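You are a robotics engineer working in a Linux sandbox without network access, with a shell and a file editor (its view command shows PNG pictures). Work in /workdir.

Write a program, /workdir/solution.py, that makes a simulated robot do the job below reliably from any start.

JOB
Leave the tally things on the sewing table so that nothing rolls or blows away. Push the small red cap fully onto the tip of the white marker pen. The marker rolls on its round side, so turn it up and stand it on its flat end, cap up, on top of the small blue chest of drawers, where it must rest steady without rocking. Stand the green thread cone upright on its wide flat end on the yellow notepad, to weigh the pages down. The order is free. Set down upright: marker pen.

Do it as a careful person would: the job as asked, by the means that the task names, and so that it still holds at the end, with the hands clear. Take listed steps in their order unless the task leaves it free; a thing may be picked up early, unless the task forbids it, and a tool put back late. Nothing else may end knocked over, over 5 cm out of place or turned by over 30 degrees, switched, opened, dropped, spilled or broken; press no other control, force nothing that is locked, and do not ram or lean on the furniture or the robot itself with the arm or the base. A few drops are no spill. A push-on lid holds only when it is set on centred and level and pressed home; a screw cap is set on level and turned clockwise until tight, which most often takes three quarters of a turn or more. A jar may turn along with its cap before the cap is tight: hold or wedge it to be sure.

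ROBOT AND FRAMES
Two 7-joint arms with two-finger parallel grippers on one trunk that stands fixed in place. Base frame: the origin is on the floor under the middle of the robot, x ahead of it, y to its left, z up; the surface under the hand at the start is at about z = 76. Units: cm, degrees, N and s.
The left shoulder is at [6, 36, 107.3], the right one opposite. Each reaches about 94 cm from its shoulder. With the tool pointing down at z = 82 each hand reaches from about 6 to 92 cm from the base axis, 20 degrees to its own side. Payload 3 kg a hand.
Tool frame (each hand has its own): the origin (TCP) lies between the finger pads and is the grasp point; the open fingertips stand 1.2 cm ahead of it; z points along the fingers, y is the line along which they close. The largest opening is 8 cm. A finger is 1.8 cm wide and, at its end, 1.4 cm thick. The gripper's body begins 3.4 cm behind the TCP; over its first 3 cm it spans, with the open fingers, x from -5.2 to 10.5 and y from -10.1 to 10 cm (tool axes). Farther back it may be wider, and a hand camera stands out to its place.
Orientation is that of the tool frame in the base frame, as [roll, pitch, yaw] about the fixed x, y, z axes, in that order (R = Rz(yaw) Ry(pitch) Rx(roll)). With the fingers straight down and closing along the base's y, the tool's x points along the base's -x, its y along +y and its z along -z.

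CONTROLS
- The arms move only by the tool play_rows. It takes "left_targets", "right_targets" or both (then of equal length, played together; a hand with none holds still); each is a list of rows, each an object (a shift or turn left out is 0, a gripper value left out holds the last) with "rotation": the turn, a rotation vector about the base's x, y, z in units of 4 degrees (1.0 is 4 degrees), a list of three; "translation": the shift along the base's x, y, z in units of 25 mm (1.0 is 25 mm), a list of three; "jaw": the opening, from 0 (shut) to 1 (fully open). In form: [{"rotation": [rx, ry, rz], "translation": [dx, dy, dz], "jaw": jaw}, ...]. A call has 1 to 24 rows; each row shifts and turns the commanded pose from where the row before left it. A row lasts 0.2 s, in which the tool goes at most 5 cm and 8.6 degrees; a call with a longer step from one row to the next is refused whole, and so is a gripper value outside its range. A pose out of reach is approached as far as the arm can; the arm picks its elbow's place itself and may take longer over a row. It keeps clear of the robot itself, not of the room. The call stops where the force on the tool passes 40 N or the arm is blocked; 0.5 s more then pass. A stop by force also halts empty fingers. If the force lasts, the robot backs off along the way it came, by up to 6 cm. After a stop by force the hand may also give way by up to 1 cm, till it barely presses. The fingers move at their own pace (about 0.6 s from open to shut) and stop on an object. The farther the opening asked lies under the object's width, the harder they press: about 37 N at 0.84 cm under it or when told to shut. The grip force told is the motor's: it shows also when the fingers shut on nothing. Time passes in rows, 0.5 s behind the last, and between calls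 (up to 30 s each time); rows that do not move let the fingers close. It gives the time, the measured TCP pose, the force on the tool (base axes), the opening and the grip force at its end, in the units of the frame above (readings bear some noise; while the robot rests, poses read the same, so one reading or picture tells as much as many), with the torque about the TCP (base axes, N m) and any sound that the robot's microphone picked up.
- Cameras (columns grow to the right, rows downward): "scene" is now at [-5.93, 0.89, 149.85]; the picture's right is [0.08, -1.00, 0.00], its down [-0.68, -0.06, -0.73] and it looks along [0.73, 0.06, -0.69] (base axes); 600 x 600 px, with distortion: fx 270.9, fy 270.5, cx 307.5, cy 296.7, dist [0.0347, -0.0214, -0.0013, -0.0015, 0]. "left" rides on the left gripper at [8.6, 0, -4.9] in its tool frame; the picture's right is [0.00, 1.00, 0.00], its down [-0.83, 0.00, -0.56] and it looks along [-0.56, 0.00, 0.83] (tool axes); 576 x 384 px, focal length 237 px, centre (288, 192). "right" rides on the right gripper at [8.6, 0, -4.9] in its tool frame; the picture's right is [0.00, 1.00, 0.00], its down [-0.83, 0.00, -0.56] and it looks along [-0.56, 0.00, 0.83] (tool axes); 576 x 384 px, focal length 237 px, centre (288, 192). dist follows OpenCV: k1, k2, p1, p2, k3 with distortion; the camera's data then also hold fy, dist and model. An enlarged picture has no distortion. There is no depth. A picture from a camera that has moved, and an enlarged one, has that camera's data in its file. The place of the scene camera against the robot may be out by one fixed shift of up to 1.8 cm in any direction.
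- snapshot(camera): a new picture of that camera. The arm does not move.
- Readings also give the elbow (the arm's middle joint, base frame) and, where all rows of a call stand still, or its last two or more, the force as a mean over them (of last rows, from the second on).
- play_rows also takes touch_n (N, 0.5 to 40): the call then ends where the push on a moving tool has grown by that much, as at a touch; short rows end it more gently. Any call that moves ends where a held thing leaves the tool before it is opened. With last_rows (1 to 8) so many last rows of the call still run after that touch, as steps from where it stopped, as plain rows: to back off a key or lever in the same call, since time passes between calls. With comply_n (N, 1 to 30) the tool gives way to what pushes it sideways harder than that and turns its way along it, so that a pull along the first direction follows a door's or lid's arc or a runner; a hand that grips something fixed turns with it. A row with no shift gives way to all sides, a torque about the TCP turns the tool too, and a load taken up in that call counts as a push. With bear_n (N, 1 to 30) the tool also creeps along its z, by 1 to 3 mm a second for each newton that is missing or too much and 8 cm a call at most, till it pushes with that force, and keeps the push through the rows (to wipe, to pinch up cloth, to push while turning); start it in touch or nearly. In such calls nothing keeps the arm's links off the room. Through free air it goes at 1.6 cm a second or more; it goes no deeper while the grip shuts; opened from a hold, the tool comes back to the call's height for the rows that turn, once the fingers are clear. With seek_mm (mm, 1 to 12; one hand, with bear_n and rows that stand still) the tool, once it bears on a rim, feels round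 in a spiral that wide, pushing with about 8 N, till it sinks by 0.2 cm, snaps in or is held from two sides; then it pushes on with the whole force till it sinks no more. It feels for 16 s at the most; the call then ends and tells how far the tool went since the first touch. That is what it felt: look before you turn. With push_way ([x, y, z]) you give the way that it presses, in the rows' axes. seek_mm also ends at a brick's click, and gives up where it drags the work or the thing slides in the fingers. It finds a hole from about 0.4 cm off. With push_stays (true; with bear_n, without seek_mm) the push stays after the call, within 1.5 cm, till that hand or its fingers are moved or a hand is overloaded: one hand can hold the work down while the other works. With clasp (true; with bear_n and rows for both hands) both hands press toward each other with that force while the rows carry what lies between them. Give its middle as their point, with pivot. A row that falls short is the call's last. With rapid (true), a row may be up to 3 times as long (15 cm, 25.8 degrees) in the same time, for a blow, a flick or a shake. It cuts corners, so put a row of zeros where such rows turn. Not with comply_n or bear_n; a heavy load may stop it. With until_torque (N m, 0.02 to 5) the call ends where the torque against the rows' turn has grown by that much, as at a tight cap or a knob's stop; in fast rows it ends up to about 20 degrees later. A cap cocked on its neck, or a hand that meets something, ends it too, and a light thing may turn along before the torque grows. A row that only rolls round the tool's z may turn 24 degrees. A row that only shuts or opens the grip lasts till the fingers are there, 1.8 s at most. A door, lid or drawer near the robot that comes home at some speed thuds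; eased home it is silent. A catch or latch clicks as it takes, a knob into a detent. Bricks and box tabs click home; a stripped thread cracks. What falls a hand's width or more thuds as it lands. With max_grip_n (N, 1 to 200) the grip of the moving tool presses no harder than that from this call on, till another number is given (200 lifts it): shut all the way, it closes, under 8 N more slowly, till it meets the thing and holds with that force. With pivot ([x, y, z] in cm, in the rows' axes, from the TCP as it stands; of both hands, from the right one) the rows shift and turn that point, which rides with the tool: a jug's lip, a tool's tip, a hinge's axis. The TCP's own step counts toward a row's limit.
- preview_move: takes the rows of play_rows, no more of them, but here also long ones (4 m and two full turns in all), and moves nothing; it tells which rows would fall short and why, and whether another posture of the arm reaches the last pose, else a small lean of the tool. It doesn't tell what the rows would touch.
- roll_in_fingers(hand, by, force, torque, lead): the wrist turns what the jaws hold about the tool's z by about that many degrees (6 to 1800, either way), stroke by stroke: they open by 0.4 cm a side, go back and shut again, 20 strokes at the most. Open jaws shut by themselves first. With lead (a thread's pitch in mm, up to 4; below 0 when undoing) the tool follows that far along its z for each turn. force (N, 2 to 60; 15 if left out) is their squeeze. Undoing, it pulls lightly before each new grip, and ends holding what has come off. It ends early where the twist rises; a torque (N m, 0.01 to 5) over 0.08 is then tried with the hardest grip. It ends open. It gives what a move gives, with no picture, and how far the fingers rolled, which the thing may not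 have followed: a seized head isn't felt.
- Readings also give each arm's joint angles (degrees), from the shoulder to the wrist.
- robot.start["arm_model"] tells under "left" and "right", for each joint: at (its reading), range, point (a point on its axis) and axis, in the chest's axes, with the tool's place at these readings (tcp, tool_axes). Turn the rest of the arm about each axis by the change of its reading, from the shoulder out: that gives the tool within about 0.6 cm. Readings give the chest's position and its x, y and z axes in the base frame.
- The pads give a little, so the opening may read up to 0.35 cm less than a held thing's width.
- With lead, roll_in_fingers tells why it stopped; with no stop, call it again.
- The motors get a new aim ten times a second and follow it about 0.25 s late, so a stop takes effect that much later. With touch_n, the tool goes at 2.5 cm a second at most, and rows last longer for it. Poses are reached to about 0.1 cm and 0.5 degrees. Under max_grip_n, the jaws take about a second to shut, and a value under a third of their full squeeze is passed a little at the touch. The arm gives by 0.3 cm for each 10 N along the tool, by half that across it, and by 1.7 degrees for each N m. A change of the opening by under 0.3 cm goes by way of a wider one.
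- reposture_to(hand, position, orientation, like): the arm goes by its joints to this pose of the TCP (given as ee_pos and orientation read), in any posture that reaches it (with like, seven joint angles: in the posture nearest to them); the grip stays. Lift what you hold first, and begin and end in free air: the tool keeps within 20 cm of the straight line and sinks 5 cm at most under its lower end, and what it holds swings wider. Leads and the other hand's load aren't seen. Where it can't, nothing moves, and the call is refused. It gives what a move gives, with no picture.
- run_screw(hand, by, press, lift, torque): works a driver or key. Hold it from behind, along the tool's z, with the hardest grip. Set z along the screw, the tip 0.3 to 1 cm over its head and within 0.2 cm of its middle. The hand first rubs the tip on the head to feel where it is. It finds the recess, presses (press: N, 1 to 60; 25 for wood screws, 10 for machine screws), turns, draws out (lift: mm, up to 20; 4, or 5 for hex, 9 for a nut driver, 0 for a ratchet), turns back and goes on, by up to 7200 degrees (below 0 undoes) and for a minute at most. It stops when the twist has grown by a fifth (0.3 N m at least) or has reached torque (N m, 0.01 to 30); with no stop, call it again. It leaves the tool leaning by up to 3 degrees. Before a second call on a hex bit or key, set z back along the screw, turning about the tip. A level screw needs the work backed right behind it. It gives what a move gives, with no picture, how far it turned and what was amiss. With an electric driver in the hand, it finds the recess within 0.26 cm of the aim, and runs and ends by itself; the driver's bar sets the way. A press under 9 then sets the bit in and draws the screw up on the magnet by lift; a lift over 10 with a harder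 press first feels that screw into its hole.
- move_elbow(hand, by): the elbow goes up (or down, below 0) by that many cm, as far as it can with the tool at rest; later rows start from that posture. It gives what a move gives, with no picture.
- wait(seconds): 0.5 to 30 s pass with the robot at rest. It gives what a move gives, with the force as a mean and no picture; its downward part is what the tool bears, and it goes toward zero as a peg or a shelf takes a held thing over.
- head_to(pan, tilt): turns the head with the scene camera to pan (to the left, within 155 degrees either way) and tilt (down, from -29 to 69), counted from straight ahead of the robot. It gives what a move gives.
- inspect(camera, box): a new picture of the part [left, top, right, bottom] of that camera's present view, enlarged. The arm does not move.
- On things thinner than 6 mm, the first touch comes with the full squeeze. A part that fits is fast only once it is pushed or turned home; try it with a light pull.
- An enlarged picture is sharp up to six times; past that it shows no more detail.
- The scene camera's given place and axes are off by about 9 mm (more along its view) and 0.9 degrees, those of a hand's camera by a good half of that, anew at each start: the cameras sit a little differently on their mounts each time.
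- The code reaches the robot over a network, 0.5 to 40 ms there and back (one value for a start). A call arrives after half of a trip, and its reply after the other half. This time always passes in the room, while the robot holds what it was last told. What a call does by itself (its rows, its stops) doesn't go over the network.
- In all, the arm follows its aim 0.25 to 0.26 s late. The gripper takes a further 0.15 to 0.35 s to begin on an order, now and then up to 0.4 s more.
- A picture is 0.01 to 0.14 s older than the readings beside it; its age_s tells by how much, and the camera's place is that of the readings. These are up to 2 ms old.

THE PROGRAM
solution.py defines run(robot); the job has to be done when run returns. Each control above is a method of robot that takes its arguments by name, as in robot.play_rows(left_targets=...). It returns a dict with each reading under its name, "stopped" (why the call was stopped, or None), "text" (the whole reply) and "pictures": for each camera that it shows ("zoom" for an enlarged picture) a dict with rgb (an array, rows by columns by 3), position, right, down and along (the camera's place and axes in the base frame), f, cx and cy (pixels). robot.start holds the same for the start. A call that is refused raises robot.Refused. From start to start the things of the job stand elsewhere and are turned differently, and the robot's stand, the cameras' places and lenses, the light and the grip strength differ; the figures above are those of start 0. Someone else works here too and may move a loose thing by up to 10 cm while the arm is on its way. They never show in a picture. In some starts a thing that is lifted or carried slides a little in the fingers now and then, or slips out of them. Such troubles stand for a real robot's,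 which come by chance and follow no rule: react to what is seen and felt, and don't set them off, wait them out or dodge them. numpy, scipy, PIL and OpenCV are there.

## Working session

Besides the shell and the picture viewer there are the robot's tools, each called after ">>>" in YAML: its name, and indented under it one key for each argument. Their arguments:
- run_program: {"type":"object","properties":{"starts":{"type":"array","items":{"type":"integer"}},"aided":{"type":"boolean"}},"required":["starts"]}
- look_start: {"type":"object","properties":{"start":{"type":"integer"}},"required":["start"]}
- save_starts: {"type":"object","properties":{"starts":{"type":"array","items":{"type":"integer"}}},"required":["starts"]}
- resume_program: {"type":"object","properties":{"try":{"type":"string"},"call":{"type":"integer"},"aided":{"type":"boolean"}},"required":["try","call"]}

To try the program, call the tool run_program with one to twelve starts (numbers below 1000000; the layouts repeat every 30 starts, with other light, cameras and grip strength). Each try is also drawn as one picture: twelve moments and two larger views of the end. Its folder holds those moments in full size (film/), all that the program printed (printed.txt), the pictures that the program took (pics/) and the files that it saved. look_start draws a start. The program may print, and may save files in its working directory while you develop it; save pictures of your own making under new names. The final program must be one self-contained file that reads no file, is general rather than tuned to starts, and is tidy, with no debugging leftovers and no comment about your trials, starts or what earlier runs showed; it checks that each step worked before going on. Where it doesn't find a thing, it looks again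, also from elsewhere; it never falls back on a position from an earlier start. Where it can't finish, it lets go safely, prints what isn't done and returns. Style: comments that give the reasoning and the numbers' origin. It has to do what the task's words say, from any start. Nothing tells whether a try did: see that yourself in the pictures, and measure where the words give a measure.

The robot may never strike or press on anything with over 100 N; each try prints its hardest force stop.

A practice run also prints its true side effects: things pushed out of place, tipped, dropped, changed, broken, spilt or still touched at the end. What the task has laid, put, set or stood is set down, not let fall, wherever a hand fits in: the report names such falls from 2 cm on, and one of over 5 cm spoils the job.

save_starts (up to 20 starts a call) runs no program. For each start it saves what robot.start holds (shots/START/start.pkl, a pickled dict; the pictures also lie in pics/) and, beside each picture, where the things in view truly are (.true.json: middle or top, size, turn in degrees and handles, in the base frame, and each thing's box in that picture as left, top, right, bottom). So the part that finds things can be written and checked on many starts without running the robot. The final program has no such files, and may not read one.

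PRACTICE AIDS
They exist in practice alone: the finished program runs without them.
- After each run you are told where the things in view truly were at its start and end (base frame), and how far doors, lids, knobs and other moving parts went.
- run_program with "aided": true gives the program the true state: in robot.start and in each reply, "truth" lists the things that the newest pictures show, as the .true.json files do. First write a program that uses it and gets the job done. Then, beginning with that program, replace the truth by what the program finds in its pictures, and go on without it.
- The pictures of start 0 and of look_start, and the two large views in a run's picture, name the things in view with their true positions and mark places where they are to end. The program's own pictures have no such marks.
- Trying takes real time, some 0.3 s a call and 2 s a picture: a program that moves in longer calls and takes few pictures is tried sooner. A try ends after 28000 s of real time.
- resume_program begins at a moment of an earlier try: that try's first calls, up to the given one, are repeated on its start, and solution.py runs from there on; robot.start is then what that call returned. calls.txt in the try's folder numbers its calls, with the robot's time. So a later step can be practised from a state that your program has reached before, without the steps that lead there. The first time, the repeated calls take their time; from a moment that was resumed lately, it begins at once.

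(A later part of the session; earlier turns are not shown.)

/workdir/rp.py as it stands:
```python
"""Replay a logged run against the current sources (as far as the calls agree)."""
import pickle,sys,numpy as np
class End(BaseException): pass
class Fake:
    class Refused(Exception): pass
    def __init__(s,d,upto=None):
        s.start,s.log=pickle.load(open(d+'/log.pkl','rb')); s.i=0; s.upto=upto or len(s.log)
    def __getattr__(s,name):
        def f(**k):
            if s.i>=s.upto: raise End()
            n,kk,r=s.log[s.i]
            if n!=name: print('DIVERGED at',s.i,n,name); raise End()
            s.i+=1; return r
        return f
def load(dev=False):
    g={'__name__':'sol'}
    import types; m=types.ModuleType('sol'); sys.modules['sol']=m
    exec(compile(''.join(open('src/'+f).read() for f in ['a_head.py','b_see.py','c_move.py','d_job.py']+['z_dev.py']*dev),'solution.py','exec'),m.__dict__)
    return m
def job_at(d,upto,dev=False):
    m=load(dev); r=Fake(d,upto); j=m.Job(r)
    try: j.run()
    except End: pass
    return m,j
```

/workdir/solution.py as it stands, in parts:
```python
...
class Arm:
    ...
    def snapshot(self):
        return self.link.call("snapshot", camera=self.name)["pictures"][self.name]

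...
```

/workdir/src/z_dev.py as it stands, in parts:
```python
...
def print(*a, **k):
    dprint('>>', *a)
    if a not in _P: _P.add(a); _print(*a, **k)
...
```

View /workdir/runs/053_start3052/film.png

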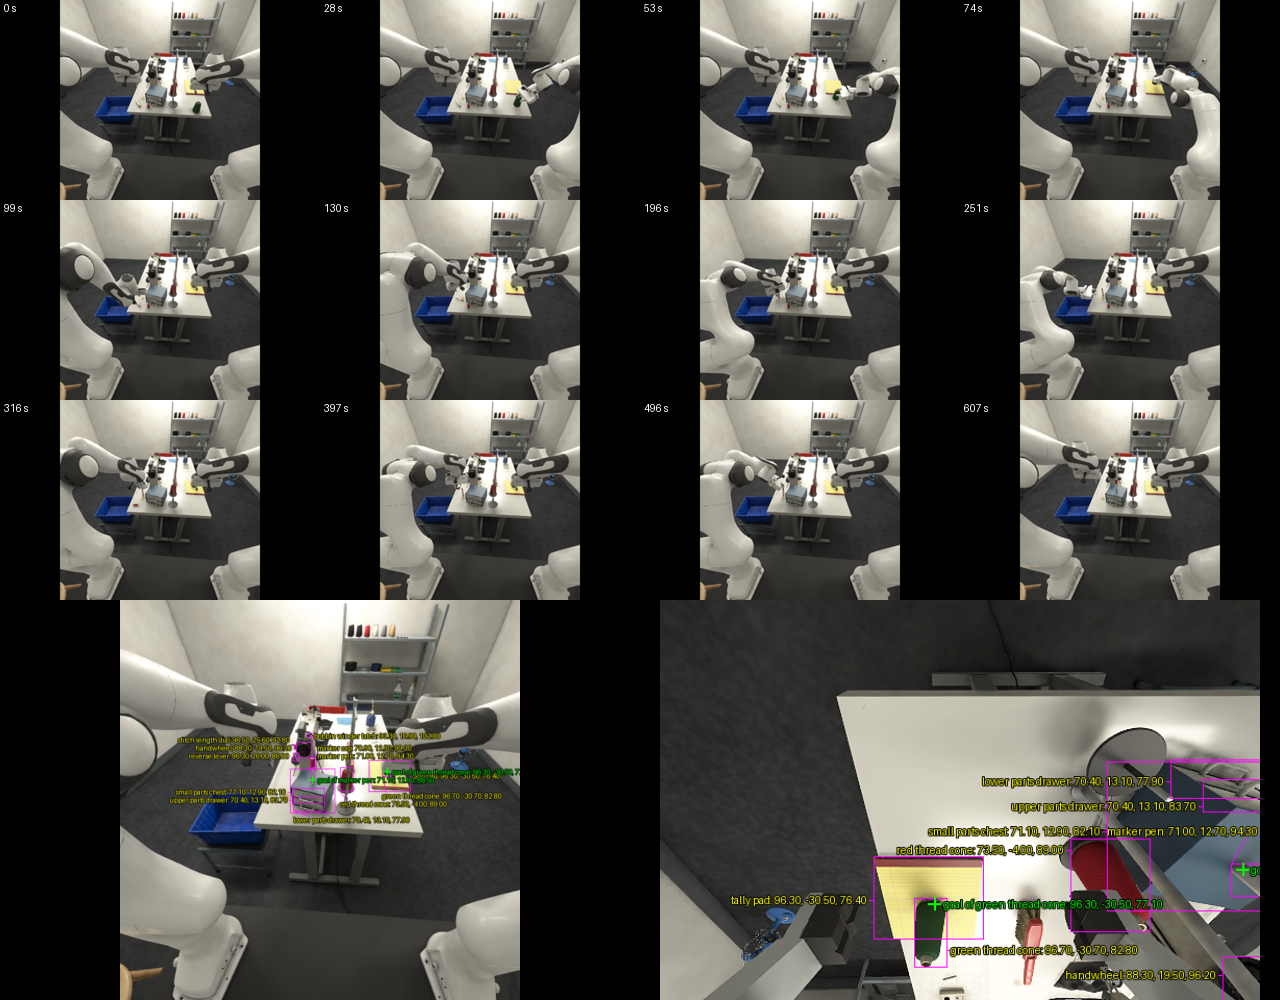

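```bash
cd /workdir && cat mont.py; ls runs/053_start3052/pics | grep png | tr '\n' ' '; echo; ls runs/053_start3052/pics | grep -v png | head -5; grep -v play_rows runs/053_start3052/calls.txt | tr '\n' ';' | sed 's/ s snapshot/S/g; s/ s inspect/I/g'
```

```text
import sys, cv2, numpy as np
out=sys.argv[1]; fs=sys.argv[2:]
ims=[]
for f in fs:
    im=cv2.imread(f)
    s=min(400/im.shape[1],290/im.shape[0]); im=cv2.resize(im,None,fx=s,fy=s,interpolation=cv2.INTER_AREA)
    c=np.zeros((290,400,3),np.uint8); c[:im.shape[0],:im.shape[1]]=im
    cv2.putText(c,f.split('/')[-1],(5,283),0,0.5,(0,255,255),1)
    ims.append(c)
while len(ims)%4: ims.append(np.zeros((290,400,3),np.uint8))
cv2.imwrite(out,np.vstack([np.hstack(ims[i:i+4]) for i in range(0,len(ims),4)]))
000_left.png 000_right.png 000_scene.png 001_zoom.png 002_zoom.png 005_right.png 006_zoom.png 008_zoom.png 011_zoom.png 019_zoom.png 035_zoom.png 040_right.png 042_right.png 043_zoom.png 046_zoom.png 049_zoom.png 057_zoom.png 077_zoom.png 078_right.png 088_right.png 089_zoom.png 092_right.png 095_left.png 096_zoom.png 099_left.png 100_zoom.png 102_zoom.png 105_zoom.png 110_left.png 111_zoom.png 113_left.png 114_zoom.png 115_zoom.png 118_left.png 119_zoom.png 121_left.png 122_zoom.png 123_zoom.png 126_left.png 127_zoom.png 131_left.png 132_zoom.png 135_zoom.png 148_left.png 149_zoom.png 150_zoom.png 153_left.png 154_zoom.png 157_zoom.png 159_zoom.png 163_zoom.png 172_zoom.png 173_left.png 180_left.png 181_zoom.png 183_left.png 184_zoom.png 186_zoom.png 189_zoom.png 193_zoom.png 204_left.png 205_zoom.png 208_left.png 209_zoom.png 212_zoom.png 214_zoom.png 218_zoom.png 228_left.png 229_zoom.png 231_left.png 232_zoom.png 235_left.png 236_zoom.png 238_zoom.png 240_zoom.png 244_zoom.png 250_left.png 251_zoom.png 252_zoom.png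 253_zoom.png 255_left.png 256_zoom.png 259_zoom.png 261_zoom.png 265_zoom.png 281_zoom.png 284_left.png 285_zoom.png 293_zoom.png 295_left.png 296_zoom.png 297_zoom.png 304_zoom.png 305_left.png 306_zoom.png 310_zoom.png 312_zoom.png 317_zoom.png 318_left.png 324_left.png 325_zoom.png 327_left.png 328_zoom.png 331_zoom.png 333_zoom.png 337_zoom.png 346_zoom.png 348_left.png 349_zoom.png 358_zoom.png 360_left.png 361_zoom.png 362_zoom.png 363_zoom.png 369_zoom.png 370_left.png 371_zoom.png 372_zoom.png 379_left.png 380_zoom.png 381_zoom.png 383_left.png 384_zoom.png 386_zoom.png 388_zoom.png 392_zoom.png 399_zoom.png 402_zoom.png 404_left.png 405_zoom.png 416_zoom.png 425_zoom.png 426_left.png 432_left.png 433_zoom.png 435_left.png 
000_left.json
000_right.json
000_scene.json
001_zoom.json
002_zoom.json
1 2.4I;2 2.9I;4 10.1S;5 10.9I;7 14.4I;9 17.8I;16 24.5I;30 35.3I;34 40.1S;36 44.8S;37 45.5I;39 49.1I;41 52.5I;48 59.8I;65 73.6I;66 74.1S;74 85.7S;75 86.1I;77 93.2S;79 99.5S;80 99.8I;82 105.6S;83 105.9I;85 110.7I;87 114.0I;91 121.5S;92 122.0I;94 125.2S;95 125.7I;96 126.0I;98 130.3S;99 130.7I;101 135.3S;102 135.8I;103 136.0I;105 140.2S;106 140.6I;109 156.2S;110 157.0I;112 166.6I;123 209.2S;124 209.5I;125 209.6I;128 219.0S;129 219.1I;131 223.7I;133 227.0I;137 231.8I;145 240.8I;146 240.9S;152 250.6S;153 251.3I;155 258.2S;156 258.6I;158 262.4I;160 266.2I;164 271.4I;174 284.4S;175 284.7I;178 294.9S;179 295.2I;181 299.4I;183 303.0I;187 308.2I;196 320.4S;197 321.0I;199 330.5S;200 330.9I;202 340.0S;203 340.4I;205 346.1I;207 349.9I;211 355.1I;216 364.1S;217 364.9I;218 365.5I;219 366.1I;221 371.4S;222 371.7I;224 377.4I;226 381.1I;230 386.5I;245 403.8I;248 407.5S;249 407.8I;256 422.1I;258 424.4S;259 424.9I;260 425.4I;267 432.9I;268 433.2S;269 433.5I;273 437.7I;275 440.2I;279 444.6I;280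 445.1S;286 454.6S;287 454.9I;289 461.3S;290 461.7I;292 468.1I;294 471.8I;298 476.7I;307 487.4I;309 489.7S;310 490.2I;318 504.2I;320 506.5S;321 506.7I;322 506.9I;323 507.1I;329 513.9I;330 514.3S;331 514.5I;332 514.6I;338 523.9S;339 524.3I;340 524.5I;342 529.6S;343 530.0I;345 535.5I;347 539.1I;351 544.6I;357 551.5I;360 554.6I;362 556.8S;363 557.0I;373 581.6I;382 591.9I;383 592.7S;389 602.0S;390 602.4I;392 607.5S;
```

```bash
cd /workdir/runs/053_start3052/pics && python3 /workdir/mont.py /tmp/m1.png 183_left.png 189_zoom.png 193_zoom.png 204_left.png 208_left.png 214_zoom.png 218_zoom.png 228_left.png 235_left.png 240_zoom.png 244_zoom.png 250_left.png 255_left.png 265_zoom.png 281_zoom.png 284_left.png && python3 /workdir/mont.py /tmp/m2.png 285_zoom.png 293_zoom.png 295_left.png 296_zoom.png 297_zoom.png 305_left.png 324_left.png 337_zoom.png 348_left.png 349_zoom.png 358_zoom.png 360_left.png 361_zoom.png 362_zoom.png 363_zoom.png 405_zoom.png
```

```text
(no output)
```

View /tmp/m1.png

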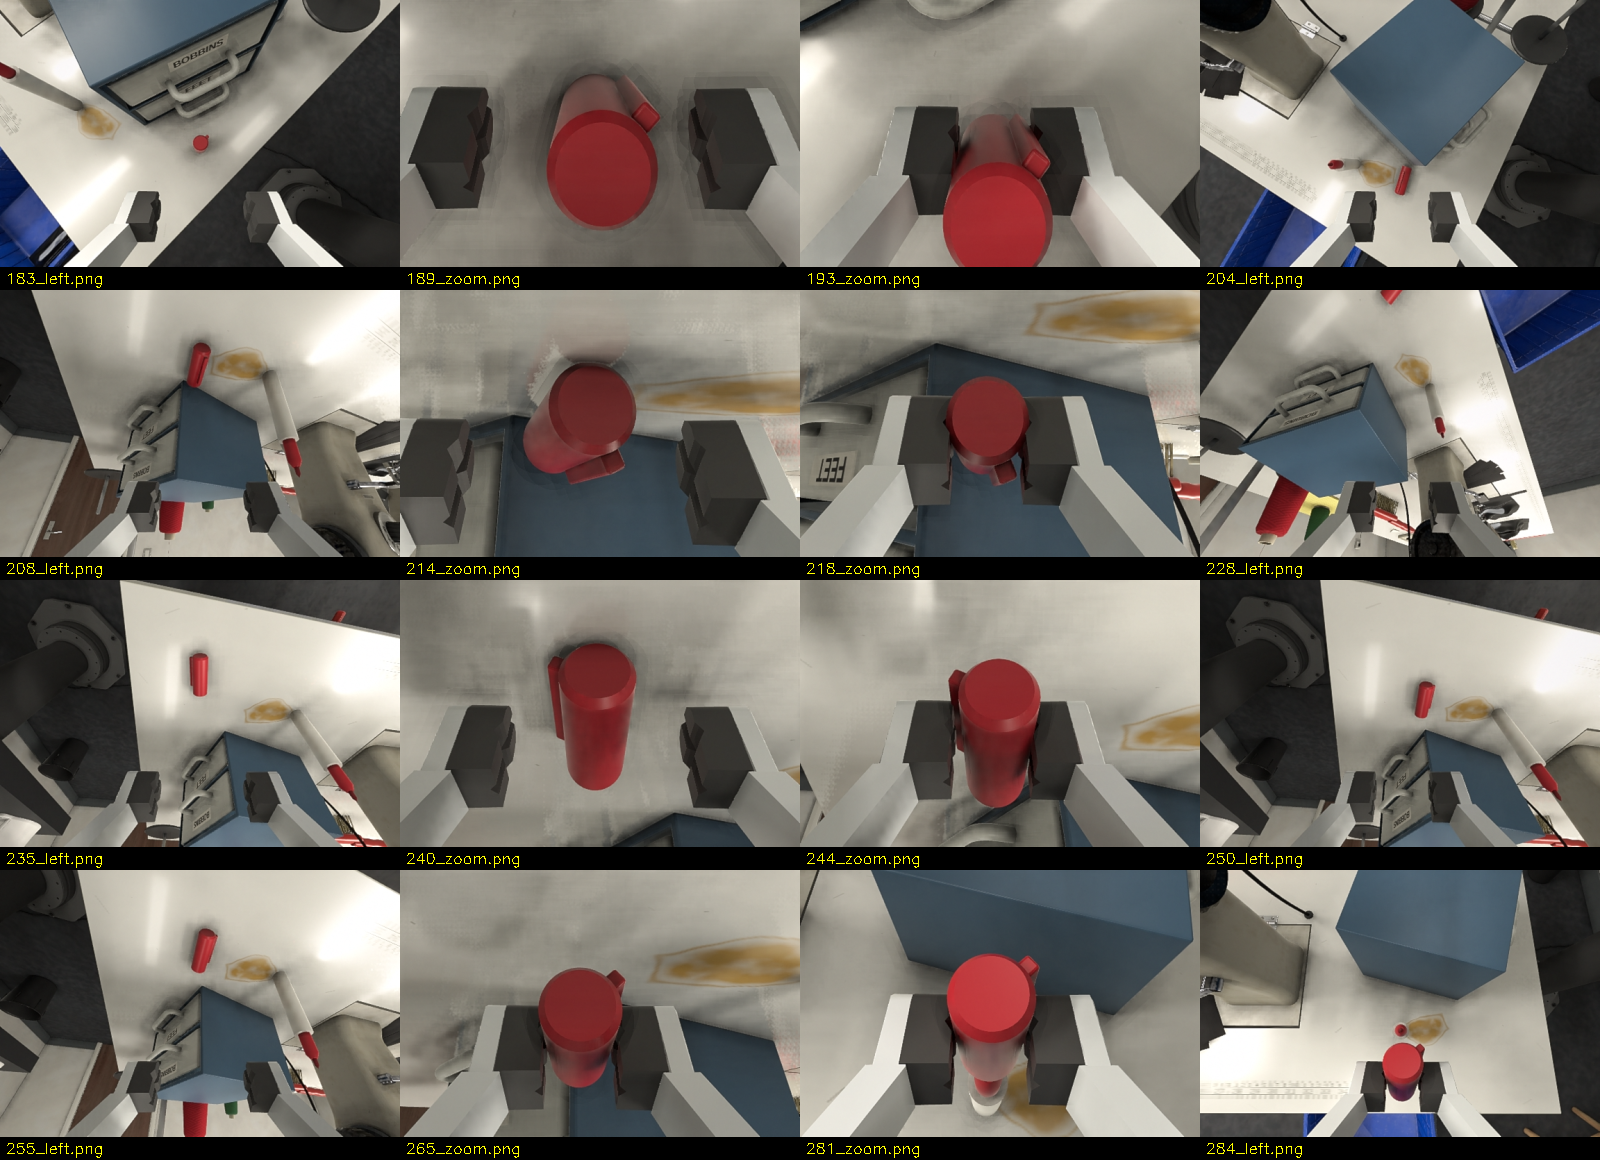

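View /tmp/m2.png

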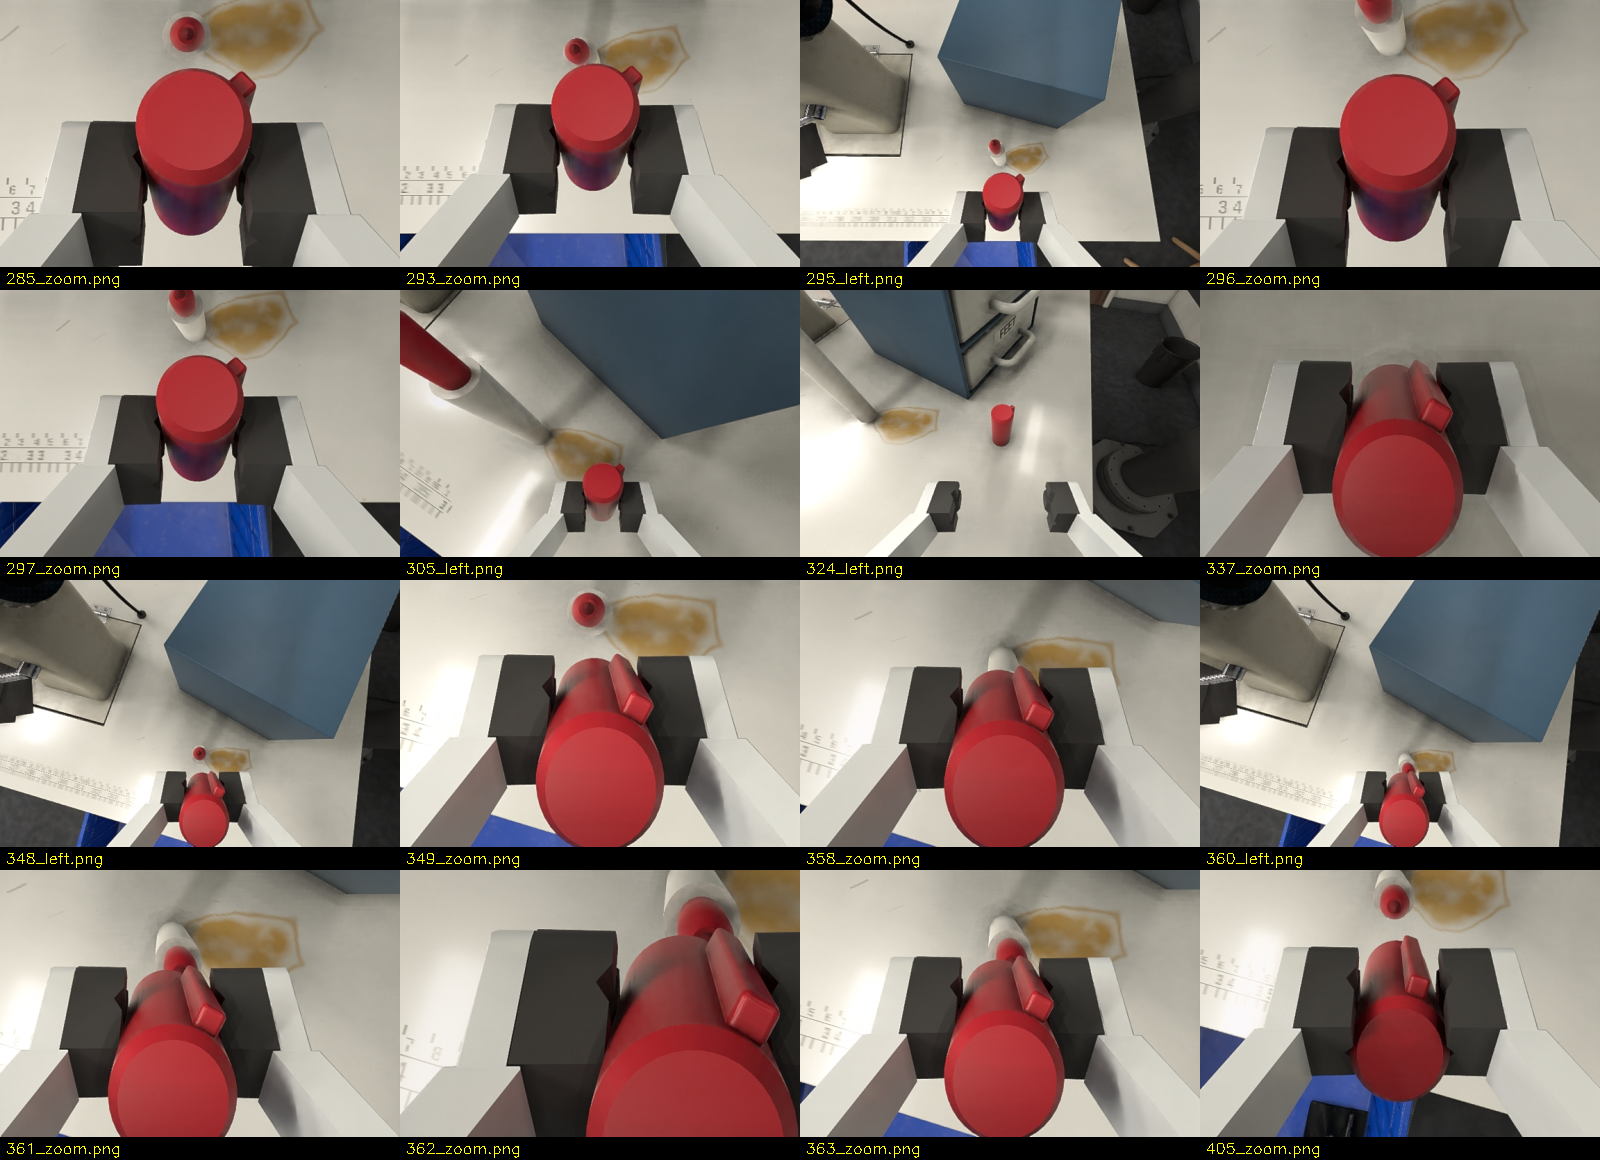

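```bash
cd /workdir && cat runs/053_start3052/pics/284_left.json; echo; cat runs/053_start3052/pics/285_zoom.json; echo; sed -n 243,262p runs/053_start3052/calls.txt | tr '\n' ';'; cat > t_3052.py <<'EOF'
from rp import *
import json,glob
np.set_printoptions(precision=2,suppress=True,linewidth=200)
m=load(); globals().update({k:v for k,v in m.__dict__.items() if not k.startswith('__')})
def pic(d,n):
    f=glob.glob(f'{d}/pics/{n}*.png')[0]; J=json.load(open(f[:-3]+'json')); return f,J
for d,ns in (('runs/053_start3052',(281,284,293,295,346,348,358,360,402,404)),):
    for n in ns:
        f,J=pic(d,n); print(n,{k:v for k,v in J.items() if k in('position','along')})
EOF
python3 t_3052.py; ls runs/053_start3054/pics | grep png | tr '\n' ' '
```

```text
{"position": [74.93, 29.15, 103.05], "right": [-1.0, 0.0004, 0.0027], "down": [-0.0002, 0.9818, -0.19], "along": [-0.0027, -0.19, -0.9818], "f": 236.8, "cx": 288.0, "cy": 192.0, "age_s": 0.023}
{"position": [74.92, 29.15, 103.0], "right": [-1.0, 0.0007, 0.0034], "down": [-0.0001, 0.9817, -0.1905], "along": [-0.0035, -0.1905, -0.9817], "f": 671.9, "cx": 266.7, "cy": -62.0, "age_s": 0.022}
243 402.9 s play_rows;244 403.8 s play_rows;245 403.8 s inspect;246 406.3 s play_rows;247 407.4 s play_rows;248 407.5 s snapshot;249 407.8 s inspect;250 409.7 s play_rows;251 413.8 s play_rows;252 417.3 s play_rows;253 419.6 s play_rows;254 420.7 s play_rows;255 422.1 s play_rows;256 422.1 s inspect;257 424.4 s play_rows;258 424.4 s snapshot;259 424.9 s inspect;260 425.4 s inspect;261 427.7 s play_rows;262 428.8 s play_rows;281 {'position': [75.02, 31.29, 103.89], 'along': [-0.001, -0.6071, -0.7947]}
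284 {'position': [74.93, 29.15, 103.05], 'along': [-0.0027, -0.19, -0.9818]}
293 {'position': [75.02, 27.45, 104.53], 'along': [-0.0043, -0.1898, -0.9818]}
295 {'position': [75.04, 29.44, 103.25], 'along': [-0.0027, -0.1912, -0.9816]}
346 {'position': [75.98, 25.11, 103.64], 'along': [0.0434, -0.1751, -0.9835]}
348 {'position': [75.76, 26.68, 102.42], 'along': [0.0422, -0.1699, -0.9845]}
358 {'position': [76.33, 25.14, 103.62], 'along': [0.0499, -0.1722, -0.9838]}
360 {'position': [76.13, 26.6, 102.32], 'along': [0.0511, -0.1733, -0.9836]}
402 {'position': [76.21, 25.33, 105.12], 'along': [0.0129, -0.1157, -0.9932]}
404 {'position': [75.66, 26.77, 103.76], 'along': [0.021, -0.116, -0.9931]}
000_left.png 000_right.png 000_scene.png 001_zoom.png 002_zoom.png 005_right.png 006_zoom.png 008_zoom.png 011_zoom.png 019_zoom.png 038_zoom.png 039_right.png 049_right.png 050_zoom.png 055_right.png 058_left.png 059_zoom.png 061_zoom.png 064_zoom.png 069_zoom.png 081_zoom.png 082_left.png 089_left.png 090_zoom.png 094_left.png 095_zoom.png 098_zoom.png 100_zoom.png 105_zoom.png 114_zoom.png 117_left.png 118_zoom.png 127_zoom.png 129_left.png 130_zoom.png 131_zoom.png 134_zoom.png 136_left.png 137_zoom.png 144_zoom.png 145_left.png 152_left.png 153_zoom.png 154_zoom.png 158_left.png 159_zoom.png 161_zoom.png 163_zoom.png 168_zoom.png 178_zoom.png 179_left.png 186_left.png 187_zoom.png 190_left.png 191_zoom.png 194_zoom.png 196_zoom.png 200_zoom.png 209_zoom.png 211_left.png 212_zoom.png 223_zoom.png 233_zoom.png 234_left.png 241_left.png 242_zoom.png 244_left.png 
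```

```bash
cd /workdir/runs/053_start3054/pics && python3 /workdir/mont.py /tmp/m1.png 114_zoom.png 117_left.png 118_zoom.png 127_zoom.png 129_left.png 130_zoom.png 131_zoom.png 134_zoom.png 136_left.png 137_zoom.png 145_left.png 152_left.png; for n in 117_left 129_left 136_left; do cut -c1-170 $n.json; echo; done; sed -n 92,120p ../calls.txt | tr '\n' ';'
```

```text
{"position": [67.48, 32.64, 101.22], "right": [0.4977, -0.8673, 0.0052], "down": [-0.8651, -0.496, 0.0747], "along": [-0.0622, -0.0417, -0.9972], "f": 236.8, "cx": 288.0,

{"position": [67.52, 32.49, 101.42], "right": [0.4962, -0.8681, -0.0088], "down": [-0.8663, -0.4958, 0.0606], "along": [-0.0569, -0.0225, -0.9981], "f": 236.8, "cx": 288.

{"position": [65.54, 31.45, 101.45], "right": [0.4974, -0.8675, -0.0108], "down": [-0.8662, -0.4972, 0.0488], "along": [-0.0477, -0.0149, -0.9988], "f": 236.8, "cx": 288.

92 136.5 s play_rows;93 137.6 s play_rows;94 138.3 s play_rows;95 138.3 s inspect;96 140.7 s play_rows;97 140.7 s snapshot;98 141.1 s inspect;99 142.9 s play_rows;100 145.9 s play_rows;101 146.7 s play_rows;102 150.9 s play_rows;103 153.2 s play_rows;104 153.9 s play_rows;105 155.6 s play_rows;106 155.6 s inspect;107 158.2 s play_rows;108 158.2 s snapshot;109 158.6 s inspect;110 158.9 s inspect;111 161.7 s play_rows;112 161.7 s inspect;113 163.8 s play_rows;114 163.8 s snapshot;115 164.1 s inspect;116 166.7 s play_rows;117 167.8 s play_rows;118 168.9 s play_rows;119 170.0 s play_rows;120 170.9 s play_rows;
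```

View /tmp/m1.png

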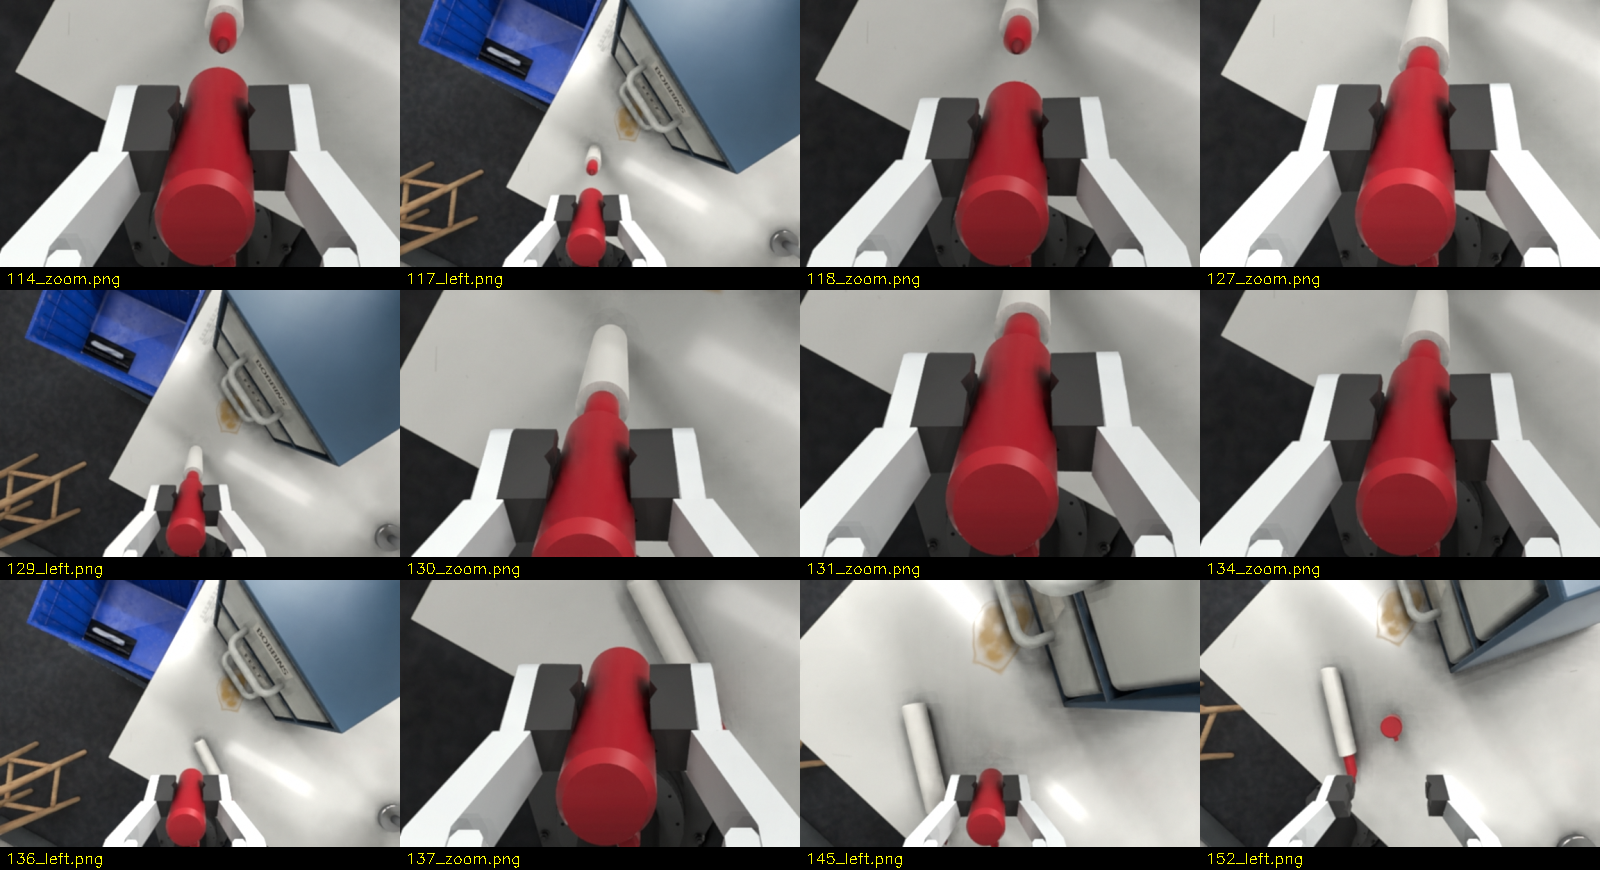

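```bash
cd /workdir && cat > probe3.py <<'EOF'
import numpy as np
def run(robot):
    def show(t, r):
        th = {x['name']: x for x in r.get('truth') or []}
        print(t, r['left_ee_pos'], r['left_orientation'], r['left_force'], r.get('left_mean force'), r.get('stopped') and 'STOP', [(n[7:], th[n]['centre'], th[n].get('tilt')) for n in ('marker pen', 'marker cap') if n in th])
    show('start', robot.start); print(robot.start['text'][:200])
    show('snap', robot.snapshot(camera='left'))
    show('wait', robot.wait(seconds=1))
    for i in range(3):
        robot.play_rows(left_targets=[{'translation': [0, 0, .2]}] * 2); show('up', robot.snapshot(camera='left'))
    show('wait', robot.wait(seconds=2))
    robot.inspect(camera='scene', box=[170, 270, 270, 370])
EOF
cp probe3.py solution.py
```

```text
(no output)
```

>>> resume_program:
  try: "053_start3054"
  call: 102
  aided: true

```text
start 3054: the program crashed; ended at 151 s after 1 calls; force stops 0; side effects: marker/cap is still touched; picture: runs/054_start3054/film.png
truly, at the start (base frame, cm): marker pen middle [61.8, 30.9, 76.9], turned 124.0 degrees; small parts chest middle [81.3, 24.4, 82.1], turned 153.0 degrees; green thread cone middle [57.0, -34.8, 82.0], turned -105.0 degrees; tally pad middle [77.0, -24.8, 76.4], turned -16.0 degrees; red thread cone middle [73.5, -4.0, 89.0], turned -180.0 degrees; marker cap middle [58.0, 19.8, 78.3], turned -180.0 degrees; handwheel middle [88.3, 19.5, 96.2], turned to 0.0 degrees (shut 0.0, open 360.0); upper parts drawer middle [80.6, 24.7, 83.7], slid to 0.0 (shut 0.0, open 11.0)
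truly, at the end (base frame, cm): marker pen middle [63.6, 30.4, 82.1], turned -106.0 degrees; small parts chest middle [81.3, 24.4, 82.1], turned 153.0 degrees; green thread cone middle [76.8, -26.1, 82.8], turned -135.0 degrees; tally pad middle [77.0, -24.8, 76.4], turned -16.0 degrees; marker cap middle [64.3, 30.8, 89.4], turned 138.0 degrees; upper parts drawer middle [80.6, 24.7, 83.7], slid to 0.0 (shut 0.0, open 11.0); lower parts drawer middle [80.6, 24.7, 77.9], slid to 0.0 (shut 0.0, open 11.0); handwheel middle [88.3, 19.5, 96.2], turned to 0.0 degrees (shut 0.0, open 360.0); reverse lever middle [96.2, 26.1, 86.8], turned to -0.0 degrees (shut 0.0, open 25.0); red thread cone middle [73.5, -4.0, 89.0], turned -180.0 degrees
truly, parts that move: handwheel turns from 0 (shut) to 360 (open) degrees: 0 at the start, 0 to 0 on the way, 0 at the end; upper parts drawer slides from 0 (shut) to 110 (open) mm: 0 at the start, 0 to 0 on the way, 0 at the end; lower parts drawer slides from 0 (shut) to 110 (open) mm: 0 at the start, 0 to 0 on the way, 0 at the end; reverse lever turns from 0 (shut) to 25 (open) degrees: -0 at the start, -0 to -0 on the way, -0 at the end; stitch length dial turns from -105 (shut) to 105 (open) degrees: -15 at the start, -15 to -15 on the way, -15 at the end; bobbin winder latch turns from -35 (shut) to 10 (open) degrees: -35 at the start, -35 to -35 on the way, -35 at the end
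start [64.51, 31.03, 89.55] [179.9, -13.6, 30.3] [0.1, 0.2, 1.1] None STOP [('pen', [63.6, 30.4, 82.1], 4), ('cap', [64.3, 30.8, 89.4], 16)]
time: 150.9
left_ee_pos: [64.51, 31.03, 89.55]
left_orientation: [179.9, -13.6, 30.3]
left_force: [0.1, 0.2, 1.1]
left_wrist_torque: [-0.03, 0.04, 0.0]
left_opening: 1.63
left_grip_force: 43.0
left_jo
Traceback (most recent call last):
  File "solution.py", line 7, in run
    show('snap', robot.snapshot(camera='left'))
    ~~~~^^^^^^^^^^^^^^^^^^^^^^^^^^^^^^^^^^^^^^^
  File "solution.py", line 5, in show
    print(t, r['left_ee_pos'], r['left_orientation'], r['left_force'], r.get('left_mean force'), r.get('stopped') and 'STOP', [(n[7:], th[n]['centre'], th[n].get('tilt')) for n in ('marker pen', 'marker cap') if n in th])
             ~^^^^^^^^^^^^^^^
KeyError: 'left_ee_pos'
```

>>> resume_program:
  try: "053_start3054"
  call: 106
  aided: true

```text
start 3054: the program crashed; ended at 156 s after 1 calls; force stops 0; side effects: marker/cap is still touched; picture: runs/055_start3054/film.png
truly, at the start (base frame, cm): marker pen middle [61.8, 30.9, 76.9], turned 124.0 degrees; small parts chest middle [81.3, 24.4, 82.1], turned 153.0 degrees; green thread cone middle [57.0, -34.8, 82.0], turned -105.0 degrees; tally pad middle [77.0, -24.8, 76.4], turned -16.0 degrees; red thread cone middle [73.5, -4.0, 89.0], turned -180.0 degrees; marker cap middle [58.0, 19.8, 78.3], turned -180.0 degrees; handwheel middle [88.3, 19.5, 96.2], turned to 0.0 degrees (shut 0.0, open 360.0); upper parts drawer middle [80.6, 24.7, 83.7], slid to 0.0 (shut 0.0, open 11.0)
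truly, at the end (base frame, cm): marker pen middle [64.2, 30.8, 86.4], turned -103.0 degrees; small parts chest middle [81.3, 24.4, 82.1], turned 153.0 degrees; green thread cone middle [76.8, -26.1, 82.8], turned -135.0 degrees; tally pad middle [77.0, -24.8, 76.4], turned -16.0 degrees; marker cap middle [63.9, 30.5, 93.8], turned 139.0 degrees; upper parts drawer middle [80.6, 24.7, 83.7], slid to 0.0 (shut 0.0, open 11.0); lower parts drawer middle [80.6, 24.7, 77.9], slid to 0.0 (shut 0.0, open 11.0); handwheel middle [88.3, 19.5, 96.2], turned to 0.0 degrees (shut 0.0, open 360.0); reverse lever middle [96.2, 26.1, 86.8], turned to -0.0 degrees (shut 0.0, open 25.0); red thread cone middle [73.5, -4.0, 89.0], turned -180.0 degrees
truly, parts that move: handwheel turns from 0 (shut) to 360 (open) degrees: 0 at the start, 0 to 0 on the way, 0 at the end; upper parts drawer slides from 0 (shut) to 110 (open) mm: 0 at the start, 0 to 0 on the way, 0 at the end; lower parts drawer slides from 0 (shut) to 110 (open) mm: 0 at the start, 0 to 0 on the way, 0 at the end; reverse lever turns from 0 (shut) to 25 (open) degrees: -0 at the start, -0 to -0 on the way, -0 at the end
start [64.07, 30.69, 94.01] [-179.4, -30.7, 29.5] [-0.4, 0.2, -0.3] None None [('pen', [64.2, 30.8, 86.4], 3), ('cap', [63.9, 30.5, 93.8], 1)]
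2.54 times; it has an f, cx and cy of its own
Traceback (most recent call last):
  File "solution.py", line 7, in run
    show('snap', robot.snapshot(camera='left'))
    ~~~~^^^^^^^^^^^^^^^^^^^^^^^^^^^^^^^^^^^^^^^
  File "solution.py", line 5, in show
    print(t, r['left_ee_pos'], r['left_orientation'], r['left_force'], r.get('left_mean force'), r.get('stopped') and 'STOP', [(n[7:], th[n]['centre'], th[n].get('tilt')) for n in ('marker pen', 'marker cap') if n in th])
             ~^^^^^^^^^^^^^^^
KeyError: 'left_ee_pos'
```

```bash
cd /workdir && cat > probe3.py <<'EOF'
import numpy as np
def run(robot):
    def show(t, r):
        th = {x['name']: x for x in robot.snapshot(camera='left').get('truth') or []}
        print(t, r['left_ee_pos'], r['left_orientation'], r['left_force'], r.get('left_mean force'), r.get('stopped') and 'STOP', 'snap' in r['text'], [(n[7:], th[n]['centre'], th[n].get('tilt')) for n in ('marker pen', 'marker cap') if n in th])
    show('start', robot.start)
    for f, n in ((3, 6), (6, 6)):
        show('down', robot.play_rows(left_targets=[{'translation': [0, 0, -.06]}] * n, touch_n=f))
    show('press', robot.play_rows(left_targets=[{}] * 24, bear_n=22, push_way=[0, 0, -1]))
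EOF
cp probe3.py solution.py; ls runs/*/log.pkl | wc -l; grep -h -B4 'slip_on' runs/*/dev.txt | grep -c STOP
```

```text
142
179
```

>>> resume_program:
  try: "053_start3054"
  call: 100
  aided: true

```text
start 3054: the program ran to its end; ended at 154 s after 7 calls; force stops 0; side effects: marker/cap is still touched; picture: runs/056_start3054/film.png
truly, at the start (base frame, cm): marker pen middle [61.8, 30.9, 76.9], turned 124.0 degrees; small parts chest middle [81.3, 24.4, 82.1], turned 153.0 degrees; green thread cone middle [57.0, -34.8, 82.0], turned -105.0 degrees; tally pad middle [77.0, -24.8, 76.4], turned -16.0 degrees; red thread cone middle [73.5, -4.0, 89.0], turned -180.0 degrees; marker cap middle [58.0, 19.8, 78.3], turned -180.0 degrees; handwheel middle [88.3, 19.5, 96.2], turned to 0.0 degrees (shut 0.0, open 360.0); upper parts drawer middle [80.6, 24.7, 83.7], slid to 0.0 (shut 0.0, open 11.0)
truly, at the end (base frame, cm): marker pen middle [64.2, 30.6, 82.1], turned -106.0 degrees; small parts chest middle [81.3, 24.4, 82.1], turned 153.0 degrees; green thread cone middle [76.8, -26.1, 82.8], turned -135.0 degrees; tally pad middle [77.0, -24.8, 76.4], turned -16.0 degrees; marker cap middle [64.0, 30.5, 89.5], turned 139.0 degrees; upper parts drawer middle [80.6, 24.7, 83.7], slid to 0.0 (shut 0.0, open 11.0); lower parts drawer middle [80.6, 24.7, 77.9], slid to 0.0 (shut 0.0, open 11.0); handwheel middle [88.3, 19.5, 96.2], turned to 0.0 degrees (shut 0.0, open 360.0); reverse lever middle [96.2, 26.1, 86.8], turned to -0.0 degrees (shut 0.0, open 25.0); red thread cone middle [73.5, -4.0, 89.0], turned -180.0 degrees
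truly, parts that move: handwheel turns from 0 (shut) to 360 (open) degrees: 0 at the start, 0 to 0 on the way, 0 at the end; upper parts drawer slides from 0 (shut) to 110 (open) mm: 0 at the start, 0 to 0 on the way, 0 at the end; lower parts drawer slides from 0 (shut) to 110 (open) mm: 0 at the start, 0 to 0 on the way, 0 at the end; reverse lever turns from 0 (shut) to 25 (open) degrees: -0 at the start, -0 to -0 on the way, -0 at the end; stitch length dial turns from -105 (shut) to 105 (open) degrees: -15 at the start, -15 to -15 on the way, -15 at the end; bobbin winder latch turns from -35 (shut) to 10 (open) degrees: -35 at the start, -35 to -35 on the way, -35 at the end
start [64.08, 30.83, 89.83] [179.6, -29.9, 30.1] [0.1, 0.2, 0.2] None STOP False [('pen', [64.1, 30.7, 82.1], 0), ('cap', [63.9, 30.7, 89.6], 1)]
down [64.05, 30.81, 89.83] [179.6, -30.0, 30.1] [-0.4, -0.2, 0.7] None STOP False [('pen', [64.1, 30.7, 82.1], 0), ('cap', [63.9, 30.6, 89.6], 1)]
down [64.09, 30.85, 89.83] [179.6, -30.0, 30.1] [-0.8, 0.0, 1.7] None STOP False [('pen', [64.1, 30.7, 82.1], 0), ('cap', [63.9, 30.7, 89.6], 1)]
press [64.19, 30.73, 89.72] [179.3, -30.6, 30.2] [-0.5, -0.5, 22.4] [0.61, -0.25, 21.22] None False [('pen', [64.2, 30.6, 82.1], 2), ('cap', [64.0, 30.5, 89.5], 1)]
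```

```bash
cd /workdir && cat src/x_sweep.py; cat > probe3.py <<'EOF'
import numpy as np
from scipy.spatial.transform import Rotation as R
def run(robot):
    def show(t, r):
        th = {x['name']: x for x in robot.snapshot(camera='left').get('truth') or []}
        print(t, r['left_ee_pos'], r['left_orientation'], r['left_force'], r.get('left_mean force'), r.get('stopped') and 'STOP', 'snap' in r['text'], [(n[7:], th[n]['centre'], th[n].get('tilt')) for n in ('marker pen', 'marker cap') if n in th])
        return r
    r = show('start', robot.start)
    R0 = R.from_euler('xyz', [179.6, -29.9, 30.1], degrees=True); R1 = R.from_euler('xyz', r['left_orientation'], degrees=True)
    mouth = R1.apply(R0.inv().apply([0, 0, -2.58]))
    turn = (R0 * R1.inv()).as_rotvec(degrees=True)
    show('straight', robot.play_rows(left_targets=[{'rotation': (turn / 6 / 4).tolist(), 'translation': [0, 0, .1 / 6 / 2.5]}] * 6, pivot=mouth.tolist(), touch_n=3))
    for f, n in ((3, 7), (3, 12)):
        show('down', robot.play_rows(left_targets=[{'translation': [0, 0, -.06]}] * n, touch_n=f))
    show('press', robot.play_rows(left_targets=[{}] * 24, bear_n=22, push_way=[0, 0, -1]))
EOF
cp probe3.py solution.py
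```

```text
# fault injection: topple the cap, then allow only far off-centre grips for cap and pen
import inspect as _ins
_I = set(); _J = {}
Job.cone_step = lambda self: True
_cp = Job.cap_pen
def _cap(self):
    if CAP in _I: return _cp(self)
    _I.add(CAP); rng = np.random.default_rng(int(abs(self.link.robot.start['left_ee_pos'][0]) * 100))
    arm = self.take(CAP, lambda: [([(self.neck_top(), 0)], 0)]); self.lift(arm)
    for _ in range(300):
        p = arm.aim[:3] + np.r_[rng.uniform(0, 8), rng.uniform(-5, 5), 0]; p[2] = self.scene.floor(p) + 4.0
        g = np.r_[p, rng.uniform(-200, 200), 0, arm.aim[5] + (-55 if arm.aim[5] > 5 else 55)]
        path = arm.route(g, 6) if np.isfinite(self.reach(arm, arm.aim, arm.reading('joint angles'), g[None], CAP, 6, 76)[0][0]) else None
        if path is not None and self.scene.from_edge(p) > 9: break
    else: _print('no injection'); raise Trouble('none')
    with suppress(Slid): arm.go(path)
    arm.grip(8); raise Trouble('injected')
Job.cap_pen = _cap
_ap = Job.approach
def _approach(self, shape, o, stages):
    if shape in (CAP, PEN) and shape not in _J and not stands(self.need(shape)) and stages: raise Awkward(shape)
    return _ap(self, shape, o, stages)
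Job.approach = _approach
_ss = Job.sidestep
def _sidestep(self, shape, matrix, stances):
    # a made-up post that drives the hand off the middle
    rng = np.random.default_rng(int(abs(self.link.robot.start['left_ee_pos'][0]) * 100) + 7 * (shape is CAP))
    want = np.array([rng.choice([-1.2, 1.2, 0.6, -0.6]), rng.choice([-2.6, 2.6]), 0])
    level = np.swapaxes(tool_turns(stances * (1, 1, 1, 1, 0, 0)), 1, 2); aim = stances[:, :3] + want @ level
    room = self.scene.room
    def fake(points, skip):
        tcp = (points[:, :, -6:-5] + points[:, :, -3:-2]) / 2
        return np.broadcast_to(-np.linalg.norm((tcp - aim[:, None, None])[..., :2], axis=-1), points.shape[:-1])
    self.scene.room = fake
    try: return _ss(self, shape, matrix, stances)
    finally: del self.scene.room
Job.sidestep = _sidestep
_gr = Job.grips
def _grips(self, shape, matrix, to_stand):
    st, c, al = _gr(self, shape, matrix, to_stand)
    if not to_stand and not stands(matrix):
        rng = np.random.default_rng(int(abs(self.link.robot.start['left_ee_pos'][0]) * 100) + 3 * (shape is CAP))
        tilt, askew = rng.choice([45, -25, -12, 45]), rng.choice([0, 30, 45, 60, 75] if shape is CAP else [0, 15, 30, 45])
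        off = np.linalg.norm((st[:, :3] - moved(matrix, np.outer(al, UP)))[:, :2], axis=1)
        c = np.where(np.isfinite(c), np.abs(st[:, 5] - tilt) + np.abs(np.abs(wrapped(st[:, 3] - heading_of(matrix[:3, 2]), 180)) - askew) + 30 * (off < 1), np.inf)
    return st, c, al
Job.grips = _grips
_tk = Job.take
def _take(self, shape, stages=None):
    if stages: return _tk(self, shape, stages)
    cf = self.confirm
    def confirm(arm, sh):
        r = cf(arm, sh); M = self.scene.things[sh]
        _J['text'] = f"{sh.name} mid {local(arm.pose, moved(M, UP * sh.height / 2))} tilt {arm.aim[5]:.0f} askew {wrapped(arm.aim[3] - heading_of(M[:3, 2]), 180):.0f}"; return r
    self.confirm = confirm
    try: arm = _tk(self, shape, stages)
    except Trouble as t: _print('SWEEP FAILED', _J.get('text'), t); _J[shape] = 1; raise
    finally: del self.confirm
    _J[shape] = 1; _print('SWEPT', _J['text'], 'opening', arm.opening); return arm
Job.take = _take
Job.make_way = lambda self, shape, _m=Job.make_way: self.lay_anew(shape) if shape not in _J else _m(self, shape)
```

>>> resume_program:
  try: "053_start3054"
  call: 102
  aided: true

```text
start 3054: the program ran to its end; ended at 163 s after 9 calls; force stops 0; side effects: marker/cap is still touched; picture: runs/057_start3054/film.png
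truly, at the start (base frame, cm): marker pen middle [61.8, 30.9, 76.9], turned 124.0 degrees; small parts chest middle [81.3, 24.4, 82.1], turned 153.0 degrees; green thread cone middle [57.0, -34.8, 82.0], turned -105.0 degrees; tally pad middle [77.0, -24.8, 76.4], turned -16.0 degrees; red thread cone middle [73.5, -4.0, 89.0], turned -180.0 degrees; marker cap middle [58.0, 19.8, 78.3], turned -180.0 degrees; handwheel middle [88.3, 19.5, 96.2], turned to 0.0 degrees (shut 0.0, open 360.0); upper parts drawer middle [80.6, 24.7, 83.7], slid to 0.0 (shut 0.0, open 11.0)
truly, at the end (base frame, cm): marker pen middle [64.0, 30.5, 82.1], turned -97.0 degrees; small parts chest middle [81.3, 24.4, 82.1], turned 153.0 degrees; green thread cone middle [76.8, -26.1, 82.8], turned -135.0 degrees; tally pad middle [77.0, -24.8, 76.4], turned -16.0 degrees; marker cap middle [63.8, 30.3, 87.1], turned 140.0 degrees; upper parts drawer middle [80.6, 24.7, 83.7], slid to 0.0 (shut 0.0, open 11.0); lower parts drawer middle [80.6, 24.7, 77.9], slid to 0.0 (shut 0.0, open 11.0); handwheel middle [88.3, 19.5, 96.2], turned to 0.0 degrees (shut 0.0, open 360.0); reverse lever middle [96.2, 26.1, 86.8], turned to -0.0 degrees (shut 0.0, open 25.0); red thread cone middle [73.5, -4.0, 89.0], turned -180.0 degrees
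truly, parts that move: handwheel turns from 0 (shut) to 360 (open) degrees: 0 at the start, 0 to 0 on the way, 0 at the end; upper parts drawer slides from 0 (shut) to 110 (open) mm: 0 at the start, 0 to 0 on the way, 0 at the end; lower parts drawer slides from 0 (shut) to 110 (open) mm: 0 at the start, 0 to 0 on the way, 0 at the end; reverse lever turns from 0 (shut) to 25 (open) degrees: -0 at the start, -0 to -0 on the way, -0 at the end
start [64.51, 31.03, 89.55] [179.9, -13.6, 30.3] [0.1, 0.2, 1.1] None STOP False [('pen', [63.6, 30.4, 82.1], 4), ('cap', [64.3, 30.8, 89.4], 16)]
straight [63.89, 30.64, 89.84] [-179.9, -30.3, 29.6] [-0.3, -0.3, -0.1] None None False [('pen', [64.4, 30.9, 82.3], 7), ('cap', [63.7, 30.5, 89.7], 0)]
down [63.89, 30.67, 89.15] [-179.9, -30.2, 29.6] [0.5, -0.2, -0.1] None STOP False [('pen', [63.9, 30.6, 82.1], 1), ('cap', [63.7, 30.5, 89.0], 0)]
down [63.94, 30.63, 87.47] [-179.9, -30.2, 29.6] [-0.7, -0.2, 0.2] None STOP False [('pen', [63.9, 30.5, 82.1], 0), ('cap', [63.7, 30.4, 87.3], 0)]
press [64.04, 30.5, 87.29] [-179.9, -30.6, 29.5] [-0.9, -0.3, 23.0] [-1.03, 0.34, 21.06] None True [('pen', [64.0, 30.5, 82.1], 0), ('cap', [63.8, 30.3, 87.1], 0)]
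```

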